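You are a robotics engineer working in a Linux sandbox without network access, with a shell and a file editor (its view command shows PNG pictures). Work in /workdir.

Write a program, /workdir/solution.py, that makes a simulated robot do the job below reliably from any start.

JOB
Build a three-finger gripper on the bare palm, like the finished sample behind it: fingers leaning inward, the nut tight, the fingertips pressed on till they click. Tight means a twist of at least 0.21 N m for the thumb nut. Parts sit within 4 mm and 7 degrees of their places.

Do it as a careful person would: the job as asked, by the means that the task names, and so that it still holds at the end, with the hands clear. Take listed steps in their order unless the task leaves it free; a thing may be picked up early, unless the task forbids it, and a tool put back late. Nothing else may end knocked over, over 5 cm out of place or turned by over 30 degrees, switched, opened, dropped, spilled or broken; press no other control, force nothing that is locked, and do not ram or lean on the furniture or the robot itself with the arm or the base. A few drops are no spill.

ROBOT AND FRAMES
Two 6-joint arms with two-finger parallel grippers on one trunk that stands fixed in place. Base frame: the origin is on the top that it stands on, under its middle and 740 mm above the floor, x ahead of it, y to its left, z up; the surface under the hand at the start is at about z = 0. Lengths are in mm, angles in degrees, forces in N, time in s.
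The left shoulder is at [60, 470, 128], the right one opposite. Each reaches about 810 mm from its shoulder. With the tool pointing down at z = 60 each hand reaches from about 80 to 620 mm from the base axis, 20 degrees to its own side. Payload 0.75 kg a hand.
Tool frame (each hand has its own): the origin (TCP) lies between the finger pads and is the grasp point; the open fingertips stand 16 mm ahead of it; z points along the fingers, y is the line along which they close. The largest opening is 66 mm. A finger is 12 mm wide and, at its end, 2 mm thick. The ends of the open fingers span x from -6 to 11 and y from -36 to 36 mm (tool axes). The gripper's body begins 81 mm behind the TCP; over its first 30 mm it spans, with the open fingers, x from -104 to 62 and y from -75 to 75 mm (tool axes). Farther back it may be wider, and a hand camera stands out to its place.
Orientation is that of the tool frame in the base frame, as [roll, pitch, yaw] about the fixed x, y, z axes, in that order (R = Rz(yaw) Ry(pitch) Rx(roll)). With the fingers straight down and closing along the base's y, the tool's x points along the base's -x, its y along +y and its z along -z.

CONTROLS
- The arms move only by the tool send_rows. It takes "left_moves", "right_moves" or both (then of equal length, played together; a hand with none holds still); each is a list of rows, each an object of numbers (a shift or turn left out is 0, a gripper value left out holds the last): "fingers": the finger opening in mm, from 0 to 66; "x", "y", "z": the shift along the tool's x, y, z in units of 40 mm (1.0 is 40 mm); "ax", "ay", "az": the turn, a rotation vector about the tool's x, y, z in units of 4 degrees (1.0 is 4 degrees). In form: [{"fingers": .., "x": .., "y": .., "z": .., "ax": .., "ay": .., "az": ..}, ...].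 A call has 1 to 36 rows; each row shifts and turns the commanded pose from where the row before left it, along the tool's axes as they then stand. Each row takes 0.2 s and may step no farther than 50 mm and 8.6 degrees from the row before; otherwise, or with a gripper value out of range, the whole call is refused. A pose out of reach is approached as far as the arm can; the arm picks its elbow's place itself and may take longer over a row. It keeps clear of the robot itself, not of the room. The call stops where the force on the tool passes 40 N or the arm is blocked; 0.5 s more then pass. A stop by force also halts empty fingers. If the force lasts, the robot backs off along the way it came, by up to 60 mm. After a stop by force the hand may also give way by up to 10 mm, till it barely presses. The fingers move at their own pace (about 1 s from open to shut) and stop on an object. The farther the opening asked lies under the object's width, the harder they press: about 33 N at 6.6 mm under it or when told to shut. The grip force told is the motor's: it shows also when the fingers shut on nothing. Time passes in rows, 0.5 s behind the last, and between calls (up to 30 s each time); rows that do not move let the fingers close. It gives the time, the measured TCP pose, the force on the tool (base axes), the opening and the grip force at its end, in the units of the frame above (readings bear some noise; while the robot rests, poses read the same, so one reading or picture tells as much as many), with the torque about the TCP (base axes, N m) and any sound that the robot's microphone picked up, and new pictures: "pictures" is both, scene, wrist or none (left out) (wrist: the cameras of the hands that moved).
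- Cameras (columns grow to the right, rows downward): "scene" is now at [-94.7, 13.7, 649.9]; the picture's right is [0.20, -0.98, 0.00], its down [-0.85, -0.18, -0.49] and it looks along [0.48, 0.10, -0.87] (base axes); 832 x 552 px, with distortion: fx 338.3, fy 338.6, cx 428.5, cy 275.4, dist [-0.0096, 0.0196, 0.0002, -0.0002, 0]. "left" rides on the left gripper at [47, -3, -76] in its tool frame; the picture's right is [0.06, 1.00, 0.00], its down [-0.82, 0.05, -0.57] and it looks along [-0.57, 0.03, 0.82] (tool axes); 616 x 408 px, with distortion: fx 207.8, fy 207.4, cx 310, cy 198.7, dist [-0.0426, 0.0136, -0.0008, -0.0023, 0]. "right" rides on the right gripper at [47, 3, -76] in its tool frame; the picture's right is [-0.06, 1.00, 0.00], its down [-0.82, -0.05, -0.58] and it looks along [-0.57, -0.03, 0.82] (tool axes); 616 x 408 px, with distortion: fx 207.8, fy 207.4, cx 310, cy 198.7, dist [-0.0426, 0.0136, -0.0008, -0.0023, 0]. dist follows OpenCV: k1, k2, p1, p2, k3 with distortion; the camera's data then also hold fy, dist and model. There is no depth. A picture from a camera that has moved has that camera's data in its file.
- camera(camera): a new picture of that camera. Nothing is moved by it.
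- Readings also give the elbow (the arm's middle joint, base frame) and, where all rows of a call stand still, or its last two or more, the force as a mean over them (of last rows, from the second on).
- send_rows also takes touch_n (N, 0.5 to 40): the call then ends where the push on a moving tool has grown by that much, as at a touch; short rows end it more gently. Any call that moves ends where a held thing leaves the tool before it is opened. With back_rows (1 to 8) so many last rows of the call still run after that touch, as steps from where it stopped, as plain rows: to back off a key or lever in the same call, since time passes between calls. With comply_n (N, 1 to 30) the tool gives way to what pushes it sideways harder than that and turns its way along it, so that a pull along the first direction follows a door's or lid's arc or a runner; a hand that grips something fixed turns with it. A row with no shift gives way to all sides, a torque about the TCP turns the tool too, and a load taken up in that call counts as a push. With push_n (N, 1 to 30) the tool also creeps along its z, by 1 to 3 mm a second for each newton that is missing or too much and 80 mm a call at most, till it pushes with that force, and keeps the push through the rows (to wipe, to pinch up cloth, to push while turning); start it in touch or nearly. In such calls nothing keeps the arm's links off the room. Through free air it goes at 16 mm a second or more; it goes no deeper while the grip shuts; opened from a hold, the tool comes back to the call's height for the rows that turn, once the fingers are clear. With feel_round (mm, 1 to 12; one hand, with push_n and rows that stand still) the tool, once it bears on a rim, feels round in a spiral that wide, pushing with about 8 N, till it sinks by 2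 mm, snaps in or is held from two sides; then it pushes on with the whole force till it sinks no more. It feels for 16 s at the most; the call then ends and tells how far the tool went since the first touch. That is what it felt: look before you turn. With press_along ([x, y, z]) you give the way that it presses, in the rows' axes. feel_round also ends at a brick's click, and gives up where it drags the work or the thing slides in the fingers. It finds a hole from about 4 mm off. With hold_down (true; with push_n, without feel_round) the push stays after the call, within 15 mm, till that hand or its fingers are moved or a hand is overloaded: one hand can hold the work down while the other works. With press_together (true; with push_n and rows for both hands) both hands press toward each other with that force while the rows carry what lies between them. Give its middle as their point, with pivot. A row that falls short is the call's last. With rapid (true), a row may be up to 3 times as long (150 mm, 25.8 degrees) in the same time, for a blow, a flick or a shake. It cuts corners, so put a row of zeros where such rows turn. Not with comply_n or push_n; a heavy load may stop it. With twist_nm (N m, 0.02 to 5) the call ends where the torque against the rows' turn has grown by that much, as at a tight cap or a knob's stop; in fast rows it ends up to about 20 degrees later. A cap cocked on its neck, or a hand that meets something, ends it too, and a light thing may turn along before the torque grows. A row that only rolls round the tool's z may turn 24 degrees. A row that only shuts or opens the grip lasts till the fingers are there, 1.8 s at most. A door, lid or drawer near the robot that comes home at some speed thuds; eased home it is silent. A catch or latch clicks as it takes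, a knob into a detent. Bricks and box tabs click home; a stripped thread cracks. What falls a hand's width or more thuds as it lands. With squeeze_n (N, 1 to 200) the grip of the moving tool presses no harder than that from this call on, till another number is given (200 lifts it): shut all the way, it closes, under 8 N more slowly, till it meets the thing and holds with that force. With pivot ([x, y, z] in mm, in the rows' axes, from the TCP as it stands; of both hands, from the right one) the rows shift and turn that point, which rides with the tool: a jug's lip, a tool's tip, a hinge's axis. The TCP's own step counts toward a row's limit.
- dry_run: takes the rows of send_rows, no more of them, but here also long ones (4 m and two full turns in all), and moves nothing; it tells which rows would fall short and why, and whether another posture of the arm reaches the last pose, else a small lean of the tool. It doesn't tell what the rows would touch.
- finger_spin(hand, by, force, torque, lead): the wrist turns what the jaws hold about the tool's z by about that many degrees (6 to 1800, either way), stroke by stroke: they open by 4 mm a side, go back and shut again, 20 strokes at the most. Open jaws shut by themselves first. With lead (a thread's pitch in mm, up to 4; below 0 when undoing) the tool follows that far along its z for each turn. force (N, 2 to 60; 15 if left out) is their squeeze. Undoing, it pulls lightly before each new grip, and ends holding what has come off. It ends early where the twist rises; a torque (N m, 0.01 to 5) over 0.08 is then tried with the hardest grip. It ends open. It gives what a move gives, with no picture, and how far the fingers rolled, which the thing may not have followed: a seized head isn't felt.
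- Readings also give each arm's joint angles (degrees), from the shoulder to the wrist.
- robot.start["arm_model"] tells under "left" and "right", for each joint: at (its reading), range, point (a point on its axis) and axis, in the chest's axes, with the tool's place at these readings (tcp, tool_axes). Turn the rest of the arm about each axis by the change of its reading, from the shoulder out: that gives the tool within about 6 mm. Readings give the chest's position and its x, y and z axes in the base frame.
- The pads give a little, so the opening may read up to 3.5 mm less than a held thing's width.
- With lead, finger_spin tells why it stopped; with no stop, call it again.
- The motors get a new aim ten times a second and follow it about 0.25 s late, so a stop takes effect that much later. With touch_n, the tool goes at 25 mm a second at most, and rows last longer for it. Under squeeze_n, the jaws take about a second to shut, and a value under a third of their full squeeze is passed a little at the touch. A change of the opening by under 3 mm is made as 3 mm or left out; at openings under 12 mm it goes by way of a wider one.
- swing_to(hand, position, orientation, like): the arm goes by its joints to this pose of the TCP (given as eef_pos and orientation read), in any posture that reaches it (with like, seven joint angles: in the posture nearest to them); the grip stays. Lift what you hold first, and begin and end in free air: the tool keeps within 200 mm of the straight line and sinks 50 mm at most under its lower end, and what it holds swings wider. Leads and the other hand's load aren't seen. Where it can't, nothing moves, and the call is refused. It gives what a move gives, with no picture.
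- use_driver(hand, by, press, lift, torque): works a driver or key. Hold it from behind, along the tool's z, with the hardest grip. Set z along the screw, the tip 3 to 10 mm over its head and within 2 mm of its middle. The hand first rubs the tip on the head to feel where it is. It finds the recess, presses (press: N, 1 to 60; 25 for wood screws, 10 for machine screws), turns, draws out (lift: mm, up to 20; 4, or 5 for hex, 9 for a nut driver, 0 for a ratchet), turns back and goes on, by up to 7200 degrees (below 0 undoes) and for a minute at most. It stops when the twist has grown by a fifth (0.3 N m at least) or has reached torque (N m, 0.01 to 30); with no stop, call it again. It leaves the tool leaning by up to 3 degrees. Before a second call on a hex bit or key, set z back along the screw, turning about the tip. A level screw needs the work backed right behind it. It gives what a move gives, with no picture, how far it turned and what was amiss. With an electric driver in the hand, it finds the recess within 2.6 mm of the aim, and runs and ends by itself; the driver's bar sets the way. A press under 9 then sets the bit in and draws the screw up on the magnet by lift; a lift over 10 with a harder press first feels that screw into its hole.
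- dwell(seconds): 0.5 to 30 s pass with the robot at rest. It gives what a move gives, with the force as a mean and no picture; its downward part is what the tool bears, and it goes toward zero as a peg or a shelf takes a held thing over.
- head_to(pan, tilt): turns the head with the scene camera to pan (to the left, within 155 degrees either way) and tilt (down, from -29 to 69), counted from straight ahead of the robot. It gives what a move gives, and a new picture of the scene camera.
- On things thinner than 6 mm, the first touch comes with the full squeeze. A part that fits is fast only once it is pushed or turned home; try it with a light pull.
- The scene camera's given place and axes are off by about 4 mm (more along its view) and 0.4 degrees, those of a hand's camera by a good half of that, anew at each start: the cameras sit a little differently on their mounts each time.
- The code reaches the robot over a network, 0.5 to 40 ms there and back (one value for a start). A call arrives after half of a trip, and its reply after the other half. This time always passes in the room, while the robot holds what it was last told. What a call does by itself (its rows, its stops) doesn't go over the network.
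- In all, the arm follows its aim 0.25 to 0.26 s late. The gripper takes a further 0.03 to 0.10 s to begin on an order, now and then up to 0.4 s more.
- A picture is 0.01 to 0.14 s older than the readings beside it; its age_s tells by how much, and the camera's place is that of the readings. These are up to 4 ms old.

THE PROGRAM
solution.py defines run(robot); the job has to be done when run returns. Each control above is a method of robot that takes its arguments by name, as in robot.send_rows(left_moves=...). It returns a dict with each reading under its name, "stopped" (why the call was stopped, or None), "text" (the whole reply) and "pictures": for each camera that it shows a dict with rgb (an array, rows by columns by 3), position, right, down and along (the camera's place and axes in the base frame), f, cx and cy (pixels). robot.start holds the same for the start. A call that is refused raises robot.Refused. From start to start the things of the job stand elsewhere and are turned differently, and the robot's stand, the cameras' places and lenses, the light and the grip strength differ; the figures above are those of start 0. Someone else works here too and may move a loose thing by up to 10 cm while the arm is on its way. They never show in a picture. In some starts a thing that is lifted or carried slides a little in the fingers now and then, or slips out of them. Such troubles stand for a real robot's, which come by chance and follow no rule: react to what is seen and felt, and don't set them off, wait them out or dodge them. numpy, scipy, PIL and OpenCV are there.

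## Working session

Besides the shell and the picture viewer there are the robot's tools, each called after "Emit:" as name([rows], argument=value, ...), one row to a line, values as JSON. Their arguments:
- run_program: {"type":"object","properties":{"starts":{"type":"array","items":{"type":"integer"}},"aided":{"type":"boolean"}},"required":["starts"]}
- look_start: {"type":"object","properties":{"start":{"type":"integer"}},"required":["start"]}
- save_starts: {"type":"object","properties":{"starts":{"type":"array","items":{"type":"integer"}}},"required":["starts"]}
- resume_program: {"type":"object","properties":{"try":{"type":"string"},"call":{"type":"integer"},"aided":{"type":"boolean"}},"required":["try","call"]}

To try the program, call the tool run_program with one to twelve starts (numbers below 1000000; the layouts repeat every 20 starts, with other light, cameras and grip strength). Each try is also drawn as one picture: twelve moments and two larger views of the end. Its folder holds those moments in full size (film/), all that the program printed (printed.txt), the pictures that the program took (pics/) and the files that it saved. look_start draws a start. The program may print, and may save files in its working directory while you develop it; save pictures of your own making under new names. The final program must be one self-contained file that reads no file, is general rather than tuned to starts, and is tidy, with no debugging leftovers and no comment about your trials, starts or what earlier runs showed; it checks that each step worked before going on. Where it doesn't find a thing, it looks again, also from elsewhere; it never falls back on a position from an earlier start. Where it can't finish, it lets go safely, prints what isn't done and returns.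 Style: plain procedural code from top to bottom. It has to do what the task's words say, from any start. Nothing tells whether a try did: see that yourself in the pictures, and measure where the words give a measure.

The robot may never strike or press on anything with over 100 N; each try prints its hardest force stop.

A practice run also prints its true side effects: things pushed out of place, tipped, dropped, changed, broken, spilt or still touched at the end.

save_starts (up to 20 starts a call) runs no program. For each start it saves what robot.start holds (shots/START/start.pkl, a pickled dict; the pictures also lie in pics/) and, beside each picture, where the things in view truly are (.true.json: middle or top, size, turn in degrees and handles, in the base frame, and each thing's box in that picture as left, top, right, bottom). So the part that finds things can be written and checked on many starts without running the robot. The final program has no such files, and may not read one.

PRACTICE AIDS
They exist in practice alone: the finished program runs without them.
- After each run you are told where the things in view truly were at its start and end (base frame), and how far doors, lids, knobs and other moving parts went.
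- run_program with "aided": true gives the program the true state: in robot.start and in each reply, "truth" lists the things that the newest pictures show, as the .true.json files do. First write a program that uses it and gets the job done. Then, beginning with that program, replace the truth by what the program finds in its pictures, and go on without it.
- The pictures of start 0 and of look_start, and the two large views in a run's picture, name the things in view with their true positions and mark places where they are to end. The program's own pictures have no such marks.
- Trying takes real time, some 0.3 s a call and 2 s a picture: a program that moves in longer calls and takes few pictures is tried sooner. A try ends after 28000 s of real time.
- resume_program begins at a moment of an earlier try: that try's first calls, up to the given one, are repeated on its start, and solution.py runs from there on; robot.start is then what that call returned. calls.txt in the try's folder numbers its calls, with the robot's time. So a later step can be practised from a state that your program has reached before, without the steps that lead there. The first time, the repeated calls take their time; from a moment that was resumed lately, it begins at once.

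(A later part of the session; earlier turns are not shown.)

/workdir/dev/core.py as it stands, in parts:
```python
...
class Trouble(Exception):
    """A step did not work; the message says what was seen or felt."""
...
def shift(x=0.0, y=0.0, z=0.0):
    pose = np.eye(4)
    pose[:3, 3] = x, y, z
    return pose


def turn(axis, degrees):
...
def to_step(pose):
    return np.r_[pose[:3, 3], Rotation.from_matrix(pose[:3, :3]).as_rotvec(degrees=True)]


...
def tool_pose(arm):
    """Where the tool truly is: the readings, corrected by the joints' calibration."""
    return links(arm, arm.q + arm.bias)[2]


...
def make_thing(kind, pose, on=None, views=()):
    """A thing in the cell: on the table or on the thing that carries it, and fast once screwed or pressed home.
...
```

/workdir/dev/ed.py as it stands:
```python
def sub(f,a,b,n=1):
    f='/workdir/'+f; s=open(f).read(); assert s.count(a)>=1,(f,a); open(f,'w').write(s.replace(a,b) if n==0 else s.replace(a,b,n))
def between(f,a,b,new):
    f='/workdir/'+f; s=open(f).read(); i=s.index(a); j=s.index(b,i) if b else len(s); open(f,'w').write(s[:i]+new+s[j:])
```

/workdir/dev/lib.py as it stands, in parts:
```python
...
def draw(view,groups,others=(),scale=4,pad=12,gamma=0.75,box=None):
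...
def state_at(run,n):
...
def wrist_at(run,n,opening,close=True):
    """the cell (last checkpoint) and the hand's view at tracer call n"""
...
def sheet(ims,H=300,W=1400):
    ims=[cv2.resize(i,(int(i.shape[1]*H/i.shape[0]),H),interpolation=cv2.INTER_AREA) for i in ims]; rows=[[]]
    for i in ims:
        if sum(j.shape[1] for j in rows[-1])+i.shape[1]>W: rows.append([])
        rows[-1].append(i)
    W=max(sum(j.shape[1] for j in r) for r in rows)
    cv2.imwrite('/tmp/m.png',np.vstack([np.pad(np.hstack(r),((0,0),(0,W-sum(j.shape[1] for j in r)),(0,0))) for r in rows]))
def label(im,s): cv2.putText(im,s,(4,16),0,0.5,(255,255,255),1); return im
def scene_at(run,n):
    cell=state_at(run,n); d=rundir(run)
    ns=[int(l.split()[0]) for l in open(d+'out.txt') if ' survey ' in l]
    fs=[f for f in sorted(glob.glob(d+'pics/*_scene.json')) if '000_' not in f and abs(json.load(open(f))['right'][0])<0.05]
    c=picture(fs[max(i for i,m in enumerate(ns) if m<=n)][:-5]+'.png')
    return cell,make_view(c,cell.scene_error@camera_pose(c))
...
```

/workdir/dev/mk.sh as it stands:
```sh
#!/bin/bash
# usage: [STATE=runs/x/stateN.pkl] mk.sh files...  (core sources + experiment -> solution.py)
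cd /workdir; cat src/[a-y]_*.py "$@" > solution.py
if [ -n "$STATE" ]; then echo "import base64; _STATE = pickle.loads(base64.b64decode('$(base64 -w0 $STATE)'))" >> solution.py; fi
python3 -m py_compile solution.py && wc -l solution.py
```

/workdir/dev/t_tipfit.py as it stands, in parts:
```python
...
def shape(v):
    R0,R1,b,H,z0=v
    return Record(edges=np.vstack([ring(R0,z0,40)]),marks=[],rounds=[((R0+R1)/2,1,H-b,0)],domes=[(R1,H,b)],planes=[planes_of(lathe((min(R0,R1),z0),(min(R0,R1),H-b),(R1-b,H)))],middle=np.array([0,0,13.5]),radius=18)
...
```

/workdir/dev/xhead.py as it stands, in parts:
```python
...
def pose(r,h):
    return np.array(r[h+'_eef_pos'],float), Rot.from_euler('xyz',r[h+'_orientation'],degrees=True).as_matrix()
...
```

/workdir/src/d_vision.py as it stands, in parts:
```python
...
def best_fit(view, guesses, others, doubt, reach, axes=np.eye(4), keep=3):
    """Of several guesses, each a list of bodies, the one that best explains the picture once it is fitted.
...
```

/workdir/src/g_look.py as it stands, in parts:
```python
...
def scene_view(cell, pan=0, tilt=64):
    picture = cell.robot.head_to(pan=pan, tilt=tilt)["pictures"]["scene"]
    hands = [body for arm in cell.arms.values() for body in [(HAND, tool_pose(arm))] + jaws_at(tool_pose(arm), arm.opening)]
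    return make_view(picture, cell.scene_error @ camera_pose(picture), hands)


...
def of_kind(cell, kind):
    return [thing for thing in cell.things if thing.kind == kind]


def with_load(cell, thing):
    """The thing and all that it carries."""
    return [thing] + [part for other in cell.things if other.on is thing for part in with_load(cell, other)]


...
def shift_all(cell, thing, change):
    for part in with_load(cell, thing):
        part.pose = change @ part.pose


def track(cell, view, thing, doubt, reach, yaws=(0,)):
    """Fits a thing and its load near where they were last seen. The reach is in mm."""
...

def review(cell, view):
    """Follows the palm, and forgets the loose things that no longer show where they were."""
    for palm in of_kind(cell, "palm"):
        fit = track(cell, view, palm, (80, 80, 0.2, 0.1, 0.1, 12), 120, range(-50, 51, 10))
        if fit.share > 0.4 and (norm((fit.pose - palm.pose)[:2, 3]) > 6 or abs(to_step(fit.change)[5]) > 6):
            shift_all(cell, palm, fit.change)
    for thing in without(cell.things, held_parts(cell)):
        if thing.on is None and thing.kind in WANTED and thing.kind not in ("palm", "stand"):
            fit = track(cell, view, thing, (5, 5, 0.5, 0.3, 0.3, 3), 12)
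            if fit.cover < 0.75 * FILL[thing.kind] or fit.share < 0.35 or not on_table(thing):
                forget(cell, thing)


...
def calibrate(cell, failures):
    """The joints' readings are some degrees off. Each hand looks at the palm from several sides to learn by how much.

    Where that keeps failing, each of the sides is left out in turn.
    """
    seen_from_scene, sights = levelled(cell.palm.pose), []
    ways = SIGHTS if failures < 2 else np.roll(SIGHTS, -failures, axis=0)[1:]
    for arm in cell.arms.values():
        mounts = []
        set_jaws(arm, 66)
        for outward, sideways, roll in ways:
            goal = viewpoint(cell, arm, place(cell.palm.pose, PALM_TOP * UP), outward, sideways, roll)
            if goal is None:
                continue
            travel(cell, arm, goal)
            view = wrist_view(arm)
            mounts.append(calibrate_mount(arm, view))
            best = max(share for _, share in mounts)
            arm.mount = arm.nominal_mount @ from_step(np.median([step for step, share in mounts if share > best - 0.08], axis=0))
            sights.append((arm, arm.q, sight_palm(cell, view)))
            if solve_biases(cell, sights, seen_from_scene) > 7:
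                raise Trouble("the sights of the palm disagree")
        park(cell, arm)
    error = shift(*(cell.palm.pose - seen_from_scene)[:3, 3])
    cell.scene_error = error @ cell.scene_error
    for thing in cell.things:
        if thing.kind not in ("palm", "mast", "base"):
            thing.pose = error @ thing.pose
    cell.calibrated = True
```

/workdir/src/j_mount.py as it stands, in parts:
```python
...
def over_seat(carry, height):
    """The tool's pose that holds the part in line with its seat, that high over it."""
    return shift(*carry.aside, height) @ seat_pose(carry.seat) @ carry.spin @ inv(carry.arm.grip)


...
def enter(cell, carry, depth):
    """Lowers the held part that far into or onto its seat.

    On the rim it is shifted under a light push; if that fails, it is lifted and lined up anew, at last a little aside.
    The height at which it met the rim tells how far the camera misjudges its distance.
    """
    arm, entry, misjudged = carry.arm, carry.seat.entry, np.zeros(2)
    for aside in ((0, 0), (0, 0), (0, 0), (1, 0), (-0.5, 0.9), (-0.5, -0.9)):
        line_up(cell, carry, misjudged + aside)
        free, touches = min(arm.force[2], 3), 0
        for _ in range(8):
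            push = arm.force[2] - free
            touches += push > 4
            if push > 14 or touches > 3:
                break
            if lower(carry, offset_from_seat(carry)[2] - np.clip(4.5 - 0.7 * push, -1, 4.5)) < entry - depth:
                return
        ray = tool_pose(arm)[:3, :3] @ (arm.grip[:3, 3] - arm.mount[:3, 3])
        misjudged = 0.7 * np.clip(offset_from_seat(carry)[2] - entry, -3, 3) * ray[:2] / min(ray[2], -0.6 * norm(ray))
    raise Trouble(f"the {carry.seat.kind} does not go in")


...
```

View /tmp/m.png

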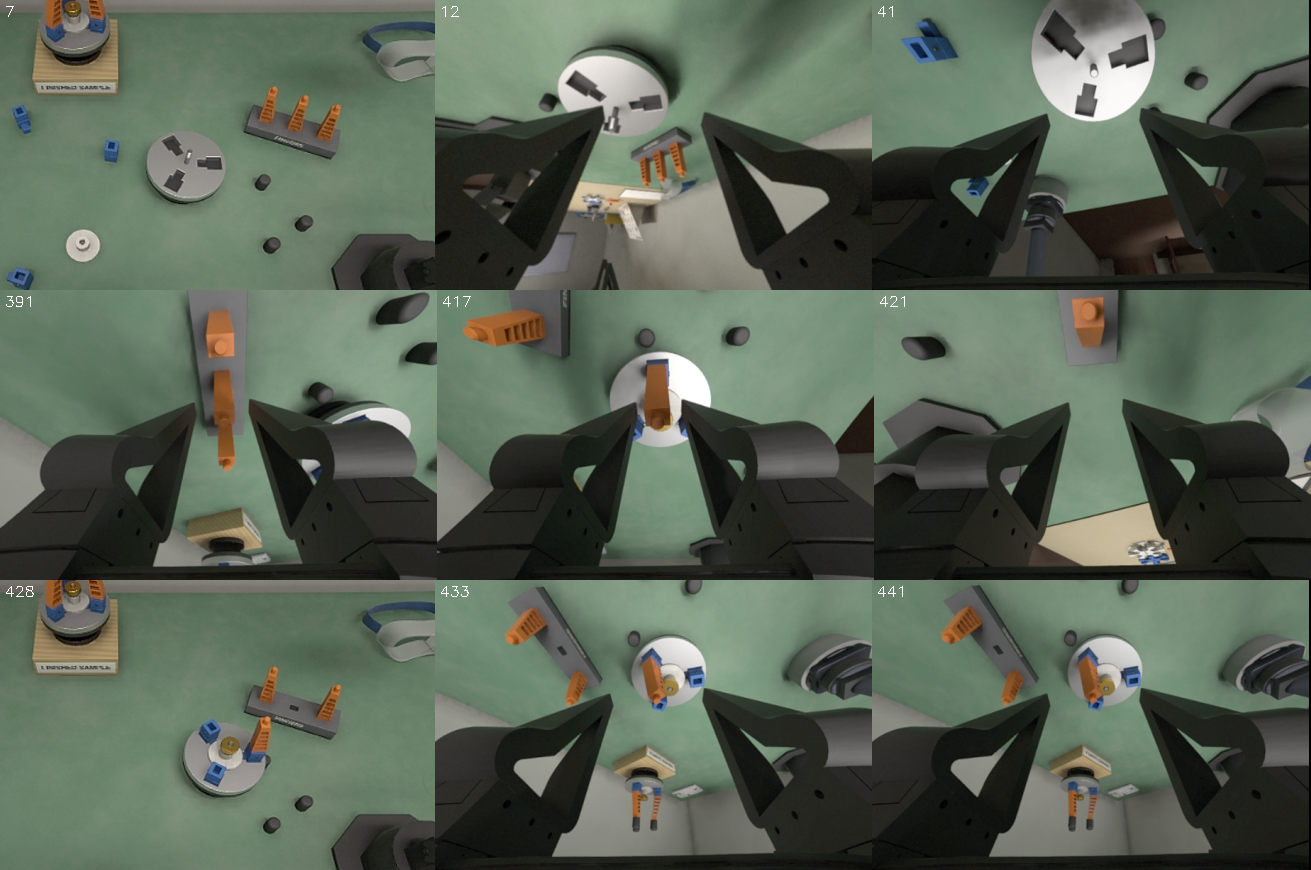

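```bash
cd /workdir && PYTHONPATH=dev python3 - <<'E'
from ed import *
f='src/g_look.py'
sub(f,'''def review(cell, view):
    """Follows the palm, and forgets the loose things that no longer show where they were."""
    for palm in of_kind(cell, "palm"):
        fit = track(cell, view, palm, (80, 80, 0.2, 0.1, 0.1, 12), 120, range(-50, 51, 10))
        if fit.share > 0.4 and (norm((fit.pose - palm.pose)[:2, 3]) > 6 or abs(to_step(fit.change)[5]) > 6):
            shift_all(cell, palm, fit.change)
''','''def follow_palm(cell, view):
    """Says whether the scene camera shows the palm elsewhere than it was; if so, it is taken to be there."""
    before = cell.palm.pose
    for reach in (130, 20):
        fit = track(cell, view, cell.palm, (reach, reach, 0.2, 0.1, 0.1, 12), reach, range(-50, 51, 10))
        shift_all(cell, cell.palm, fit.change)
    step = to_step(inv(before) @ fit.pose)
    has_moved = fit.share > 0.4 and (norm(step[:2]) > 6 or abs(step[5]) > 6)
    if not has_moved:
        shift_all(cell, cell.palm, before @ inv(fit.pose))
    return has_moved


def review(cell, view):
    """Follows the palm, and forgets the loose things that no longer show where they were."""
    if cell.palm:
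        follow_palm(cell, view)
''')
sub(f,'''    error = shift(*(cell.palm.pose - seen_from_scene)[:3, 3])
''','''    seen_from_hands, cell.palm.pose = cell.palm.pose, seen_from_scene
    if follow_palm(cell, scene_view(cell)):
        raise Trouble("the palm has been moved")
    cell.palm.pose = seen_from_hands
    error = shift(*(seen_from_hands - seen_from_scene)[:3, 3])
''')
E
cat dev/core.sh; dev/core.sh; cat > dev/t_follow.py <<'E'
from lib import *
import re
from multiprocessing import Pool
def one(a):
    run,n=a
    try: cell,v=scene_at(run,n)
    except Exception as e: return []
    rng=np.random.default_rng(n); out=[]
    f=track(cell,v,cell.palm,(5,5,.2,.1,.1,4),10); shift_all(cell,cell.palm,f.change); P=cell.palm.pose
    for d in (0,30,60,100,100):
        a=rng.uniform(0,6.28); yaw=rng.uniform(-25,25)*(d>0)
        Q=shift(d*np.cos(a),d*np.sin(a))@P@turn('z',yaw); shift_all(cell,cell.palm,Q@inv(cell.palm.pose))
        t=time.time(); m=follow_palm(cell,v); e=to_step(inv(P)@cell.palm.pose)
        out.append((run,n,len(with_load(cell,cell.palm)),round(f.share,2),d,bool(m),round(norm(e[:2]),1),round(e[5],1),round(time.time()-t,1)))
    return out
if __name__=='__main__':
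    jobs=[]
    for d in sorted(glob.glob('/workdir/runs/037_start*')):
        ns=[int(l.split()[0]) for l in open(d+'/out.txt',errors='ignore') if ' survey ' in l][1:7]
        if glob.glob(d+'/state*.pkl'): jobs+=[('037_'+d[-3:],n) for n in ns]
    R=sum(Pool(8).map(one,jobs),[])
    bad=[r for r in R if r[6]>4 or abs(r[7])>5 or r[5]!=(r[4]>0)]
    print(len(R),'bad',len(bad),'time',np.mean([r[-1] for r in R]),'share min',sorted(set(r[3] for r in R))[:6]); [print(r) for r in bad[:30]]
E
cd dev; export OMP_NUM_THREADS=1 OPENBLAS_NUM_THREADS=1; nproc; time python3 t_follow.py
```

```text
#!/bin/bash
cat /workdir/src/[a-y]_*.py > /workdir/dev/core.py
1
235 bad 4 time 2.188085106382979 share min [np.float64(0.4), np.float64(0.58), np.float64(0.6), np.float64(0.62), np.float64(0.65), np.float64(0.66)]
('037_222', 582, 11, np.float64(0.4), 30, False, np.float64(30.0), np.float64(-18.6), 4.2)
('037_222', 582, 11, np.float64(0.4), 60, False, np.float64(60.0), np.float64(9.6), 4.2)
('037_222', 582, 11, np.float64(0.4), 100, False, np.float64(100.0), np.float64(16.1), 3.7)
('037_222', 582, 11, np.float64(0.4), 100, False, np.float64(100.0), np.float64(-20.7), 4.3)
real	1m16.082s
user	2m25.389s
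sys	0m1.282s
```

```bash
cd /workdir && PYTHONPATH=dev python3 - <<'E'
from ed import *
sub('src/g_look.py','has_moved = fit.share > 0.4 and','has_moved = fit.share > 0.3 and')
E
dev/core.sh; cd dev; export OMP_NUM_THREADS=1 OPENBLAS_NUM_THREADS=1; cat > t_fgrip.py <<'E'
from lib import *
ims=[]
for run,n,gn in (('038_245',382,369),('038_245',398,369)):
    cell,arm,v=wrist_at(run,n,16.8)
    st=state_at(run,396); g=st.arms['right'].grasp; grip=st.arms['right'].grip
    tool=tool_pose(arm); th=make_thing('finger',tool@grip)
    print('grip vs plan',to_step(grip@g.pose))
    for nm,G in (('held',grip),('plan',inv(g.pose))):
        f=best_fit(v,[[(th.shape,tool@G)]],[],(1,.5,1,.7,2,.7),3,tool); print(nm,f.share,f.amount,to_step(inv(tool)@f.pose@g.pose))
        ims.append(label(draw(v,[[(th.shape,f.pose)]],scale=420),nm+' %.2f'%f.share))
    f=best_fit(v,[[(th.shape,tool@grip)]],[],(3,1,3,3,3,3),6,tool); print('free',f.share,f.amount,to_step(inv(tool)@f.pose@g.pose))
    ims.append(label(draw(v,[[(th.shape,f.pose)]],scale=420),'free %.2f'%f.share))
sheet(ims,420)
E
python3 t_fgrip.py; python3 - <<'E'
import glob,re,numpy as np,collections
S=collections.defaultdict(list)
for f in glob.glob('/workdir/runs/03[3-8]_start*/out.txt'):
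    kind=None;first=False
    for l in open(f,errors='ignore'):
        w=l.split()
        if len(w)<2: continue
        if w[1]=='plan': kind=w[2]
        if w[1]=='pick': first=True
        if w[1]=='grip': S[kind,first].append(float(w[3])); first=False
for k in sorted(S): print(k,len(S[k]),np.percentile(S[k],[0,2,10,50,90]).round(2))
E
```

```text
grip vs plan [-1.37  0.   -3.68 -0.   -0.91 -0.  ]
held 0.31998839171695015 29.402668078051647 [-1.56 -0.27 -3.62  0.33 -0.85 -0.17]
plan 0.24696911038509983 22.895072843960456 [-0.86 -0.24 -0.62  0.44 -0.6  -0.1 ]
free 0.28477485273018377 26.161396026611328 [-1.38 -0.26 -3.95  0.61 -1.02 -0.03]
grip vs plan [-1.37  0.   -3.68 -0.   -0.91 -0.  ]
held 0.5862724799331681 52.098349946718095 [-1.64  0.38 -3.57  1.25 -0.83 -0.36]
plan 0.40864600971691123 36.40399714717097 [-1.05  0.21  0.73  0.84  2.41 -0.18]
free 0.6131353317967257 53.85523288959562 [-1.62  0.32 -3.62  1.45 -0.88 -0.03]
('finger', False) 294 [0.51 0.56 0.6  0.67 0.74]
('finger', True) 158 [0.46 0.54 0.58 0.66 0.74]
('knuckle', False) 453 [0.59 0.66 0.73 0.84 0.96]
('knuckle', True) 168 [0.48 0.61 0.7  0.85 0.96]
('nut', False) 93 [0.53 0.54 0.6  0.72 0.8 ]
('nut', True) 61 [0.51 0.55 0.66 0.75 0.82]
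('plate', False) 88 [0.52 0.54 0.58 0.74 0.86]
('plate', True) 48 [0.44 0.49 0.59 0.73 0.85]
('tip', False) 260 [0.52 0.74 0.84 0.94 1.  ]
('tip', True) 147 [0.45 0.71 0.79 0.93 1.  ]
```

View /tmp/m.png

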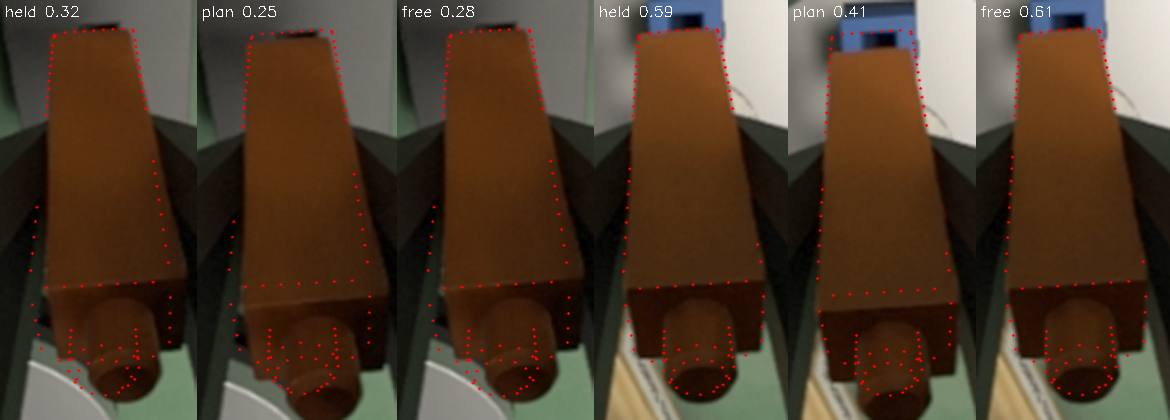

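```bash
cd /workdir && cat > dev/raw.py <<'E'
import cv2,numpy as np,glob,sys,os
run=sys.argv[1].replace('_','_start'); H=int(os.environ.get('H',230)); W=1400; ims=[]
for n in map(int,sys.argv[2:]):
    f=glob.glob('/workdir/runs/%s/pics/%03d_*.png'%(run,n))[0]; im=cv2.imread(f)
    im=im[60:380,250:700] if 'scene' in f else im[20:260,190:430] if os.environ.get('Z') else im
    im=(255*(im/255.)**0.7).astype(np.uint8); im=cv2.resize(im,(int(im.shape[1]*H/im.shape[0]),H),interpolation=cv2.INTER_AREA if im.shape[0]>H else cv2.INTER_CUBIC)
    cv2.putText(im,str(n),(4,16),0,0.5,(0,255,255),1); ims.append(im)
rows=[[]]
for i in ims:
    if sum(j.shape[1] for j in rows[-1])+i.shape[1]>W: rows.append([])
    rows[-1].append(i)
W=max(sum(j.shape[1] for j in r) for r in rows)
cv2.imwrite('/tmp/m.png',np.vstack([np.pad(np.hstack(r),((0,0),(0,W-sum(j.shape[1] for j in r)),(0,0))) for r in rows]))
E
L=$(ls runs/039_start251/pics/*.png | xargs -n1 basename | cut -c1-3 | awk '$1+0>41 && $1+0<400' | tr '\n' ' '); echo $L; ls runs/039_start251/pics/*scene.png; Z=1 H=190 python3 dev/raw.py 039_251 $(echo $L | tr ' ' '\n' | awk '{print $1+0}' | head -56 | tail -49)
```

```text
047 049 058 061 065 074 080 092 099 101 109 113 117 126 131 143 148 160 167 175 181 186 192 204 207 209 213 217 222 231 236 242 247 254 259 268 274 275 276 279 281 285 289 294 296 302 305 310 318 323 325 333 335 345 347 355 358 363 371 374 376 383 385 390
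runs/039_start251/pics/000_scene.png
runs/039_start251/pics/006_scene.png
runs/039_start251/pics/204_scene.png
runs/039_start251/pics/274_scene.png
runs/039_start251/pics/275_scene.png
runs/039_start251/pics/276_scene.png
```

View /tmp/m.png

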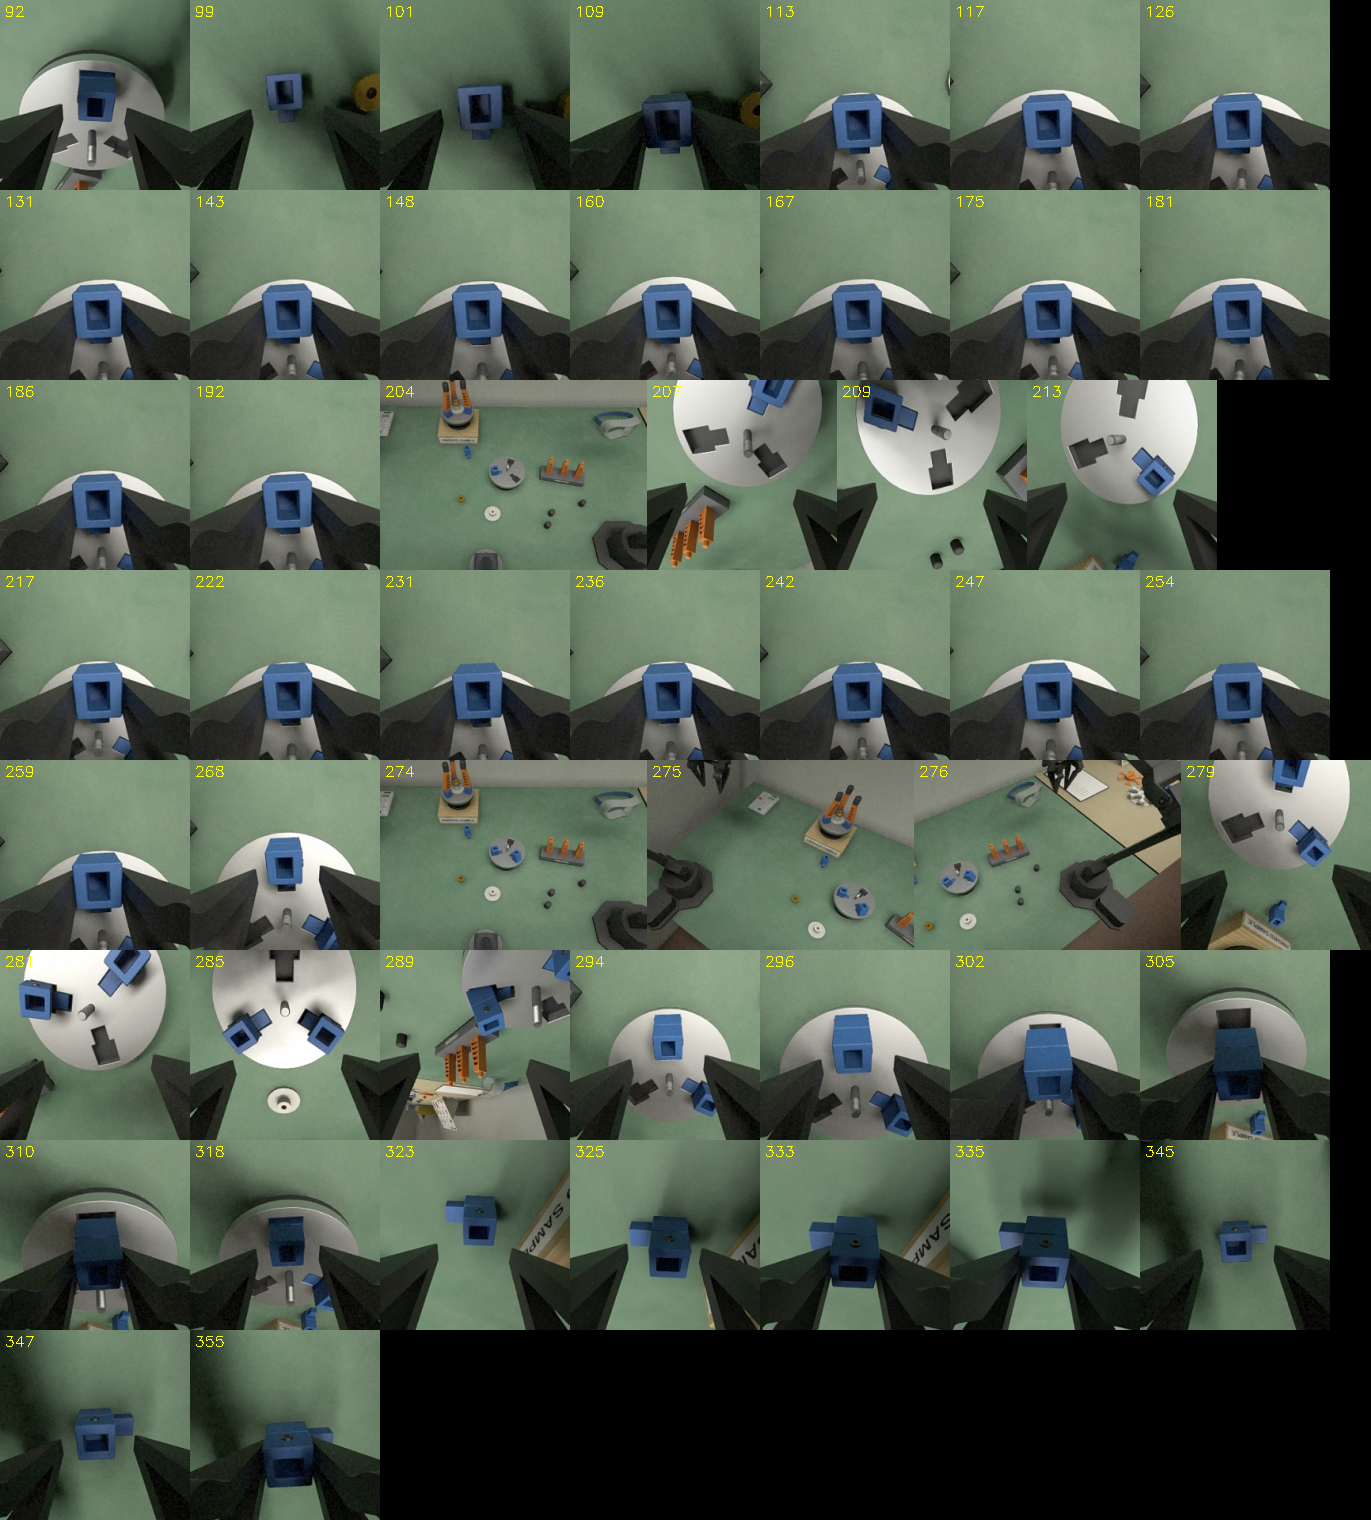

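```bash
cd /workdir && PYTHONPATH=dev python3 - <<'E'
from ed import *
sub('src/j_mount.py','''    raise Trouble(f"the {carry.seat.kind} does not go in")''','''    arm.failed = [over_seat(carry, 0)]
    raise Trouble(f"the {carry.seat.kind} does not go in")''')
E
dev/mk.sh dev/x_trace.py
```

```text
2295 solution.py
```

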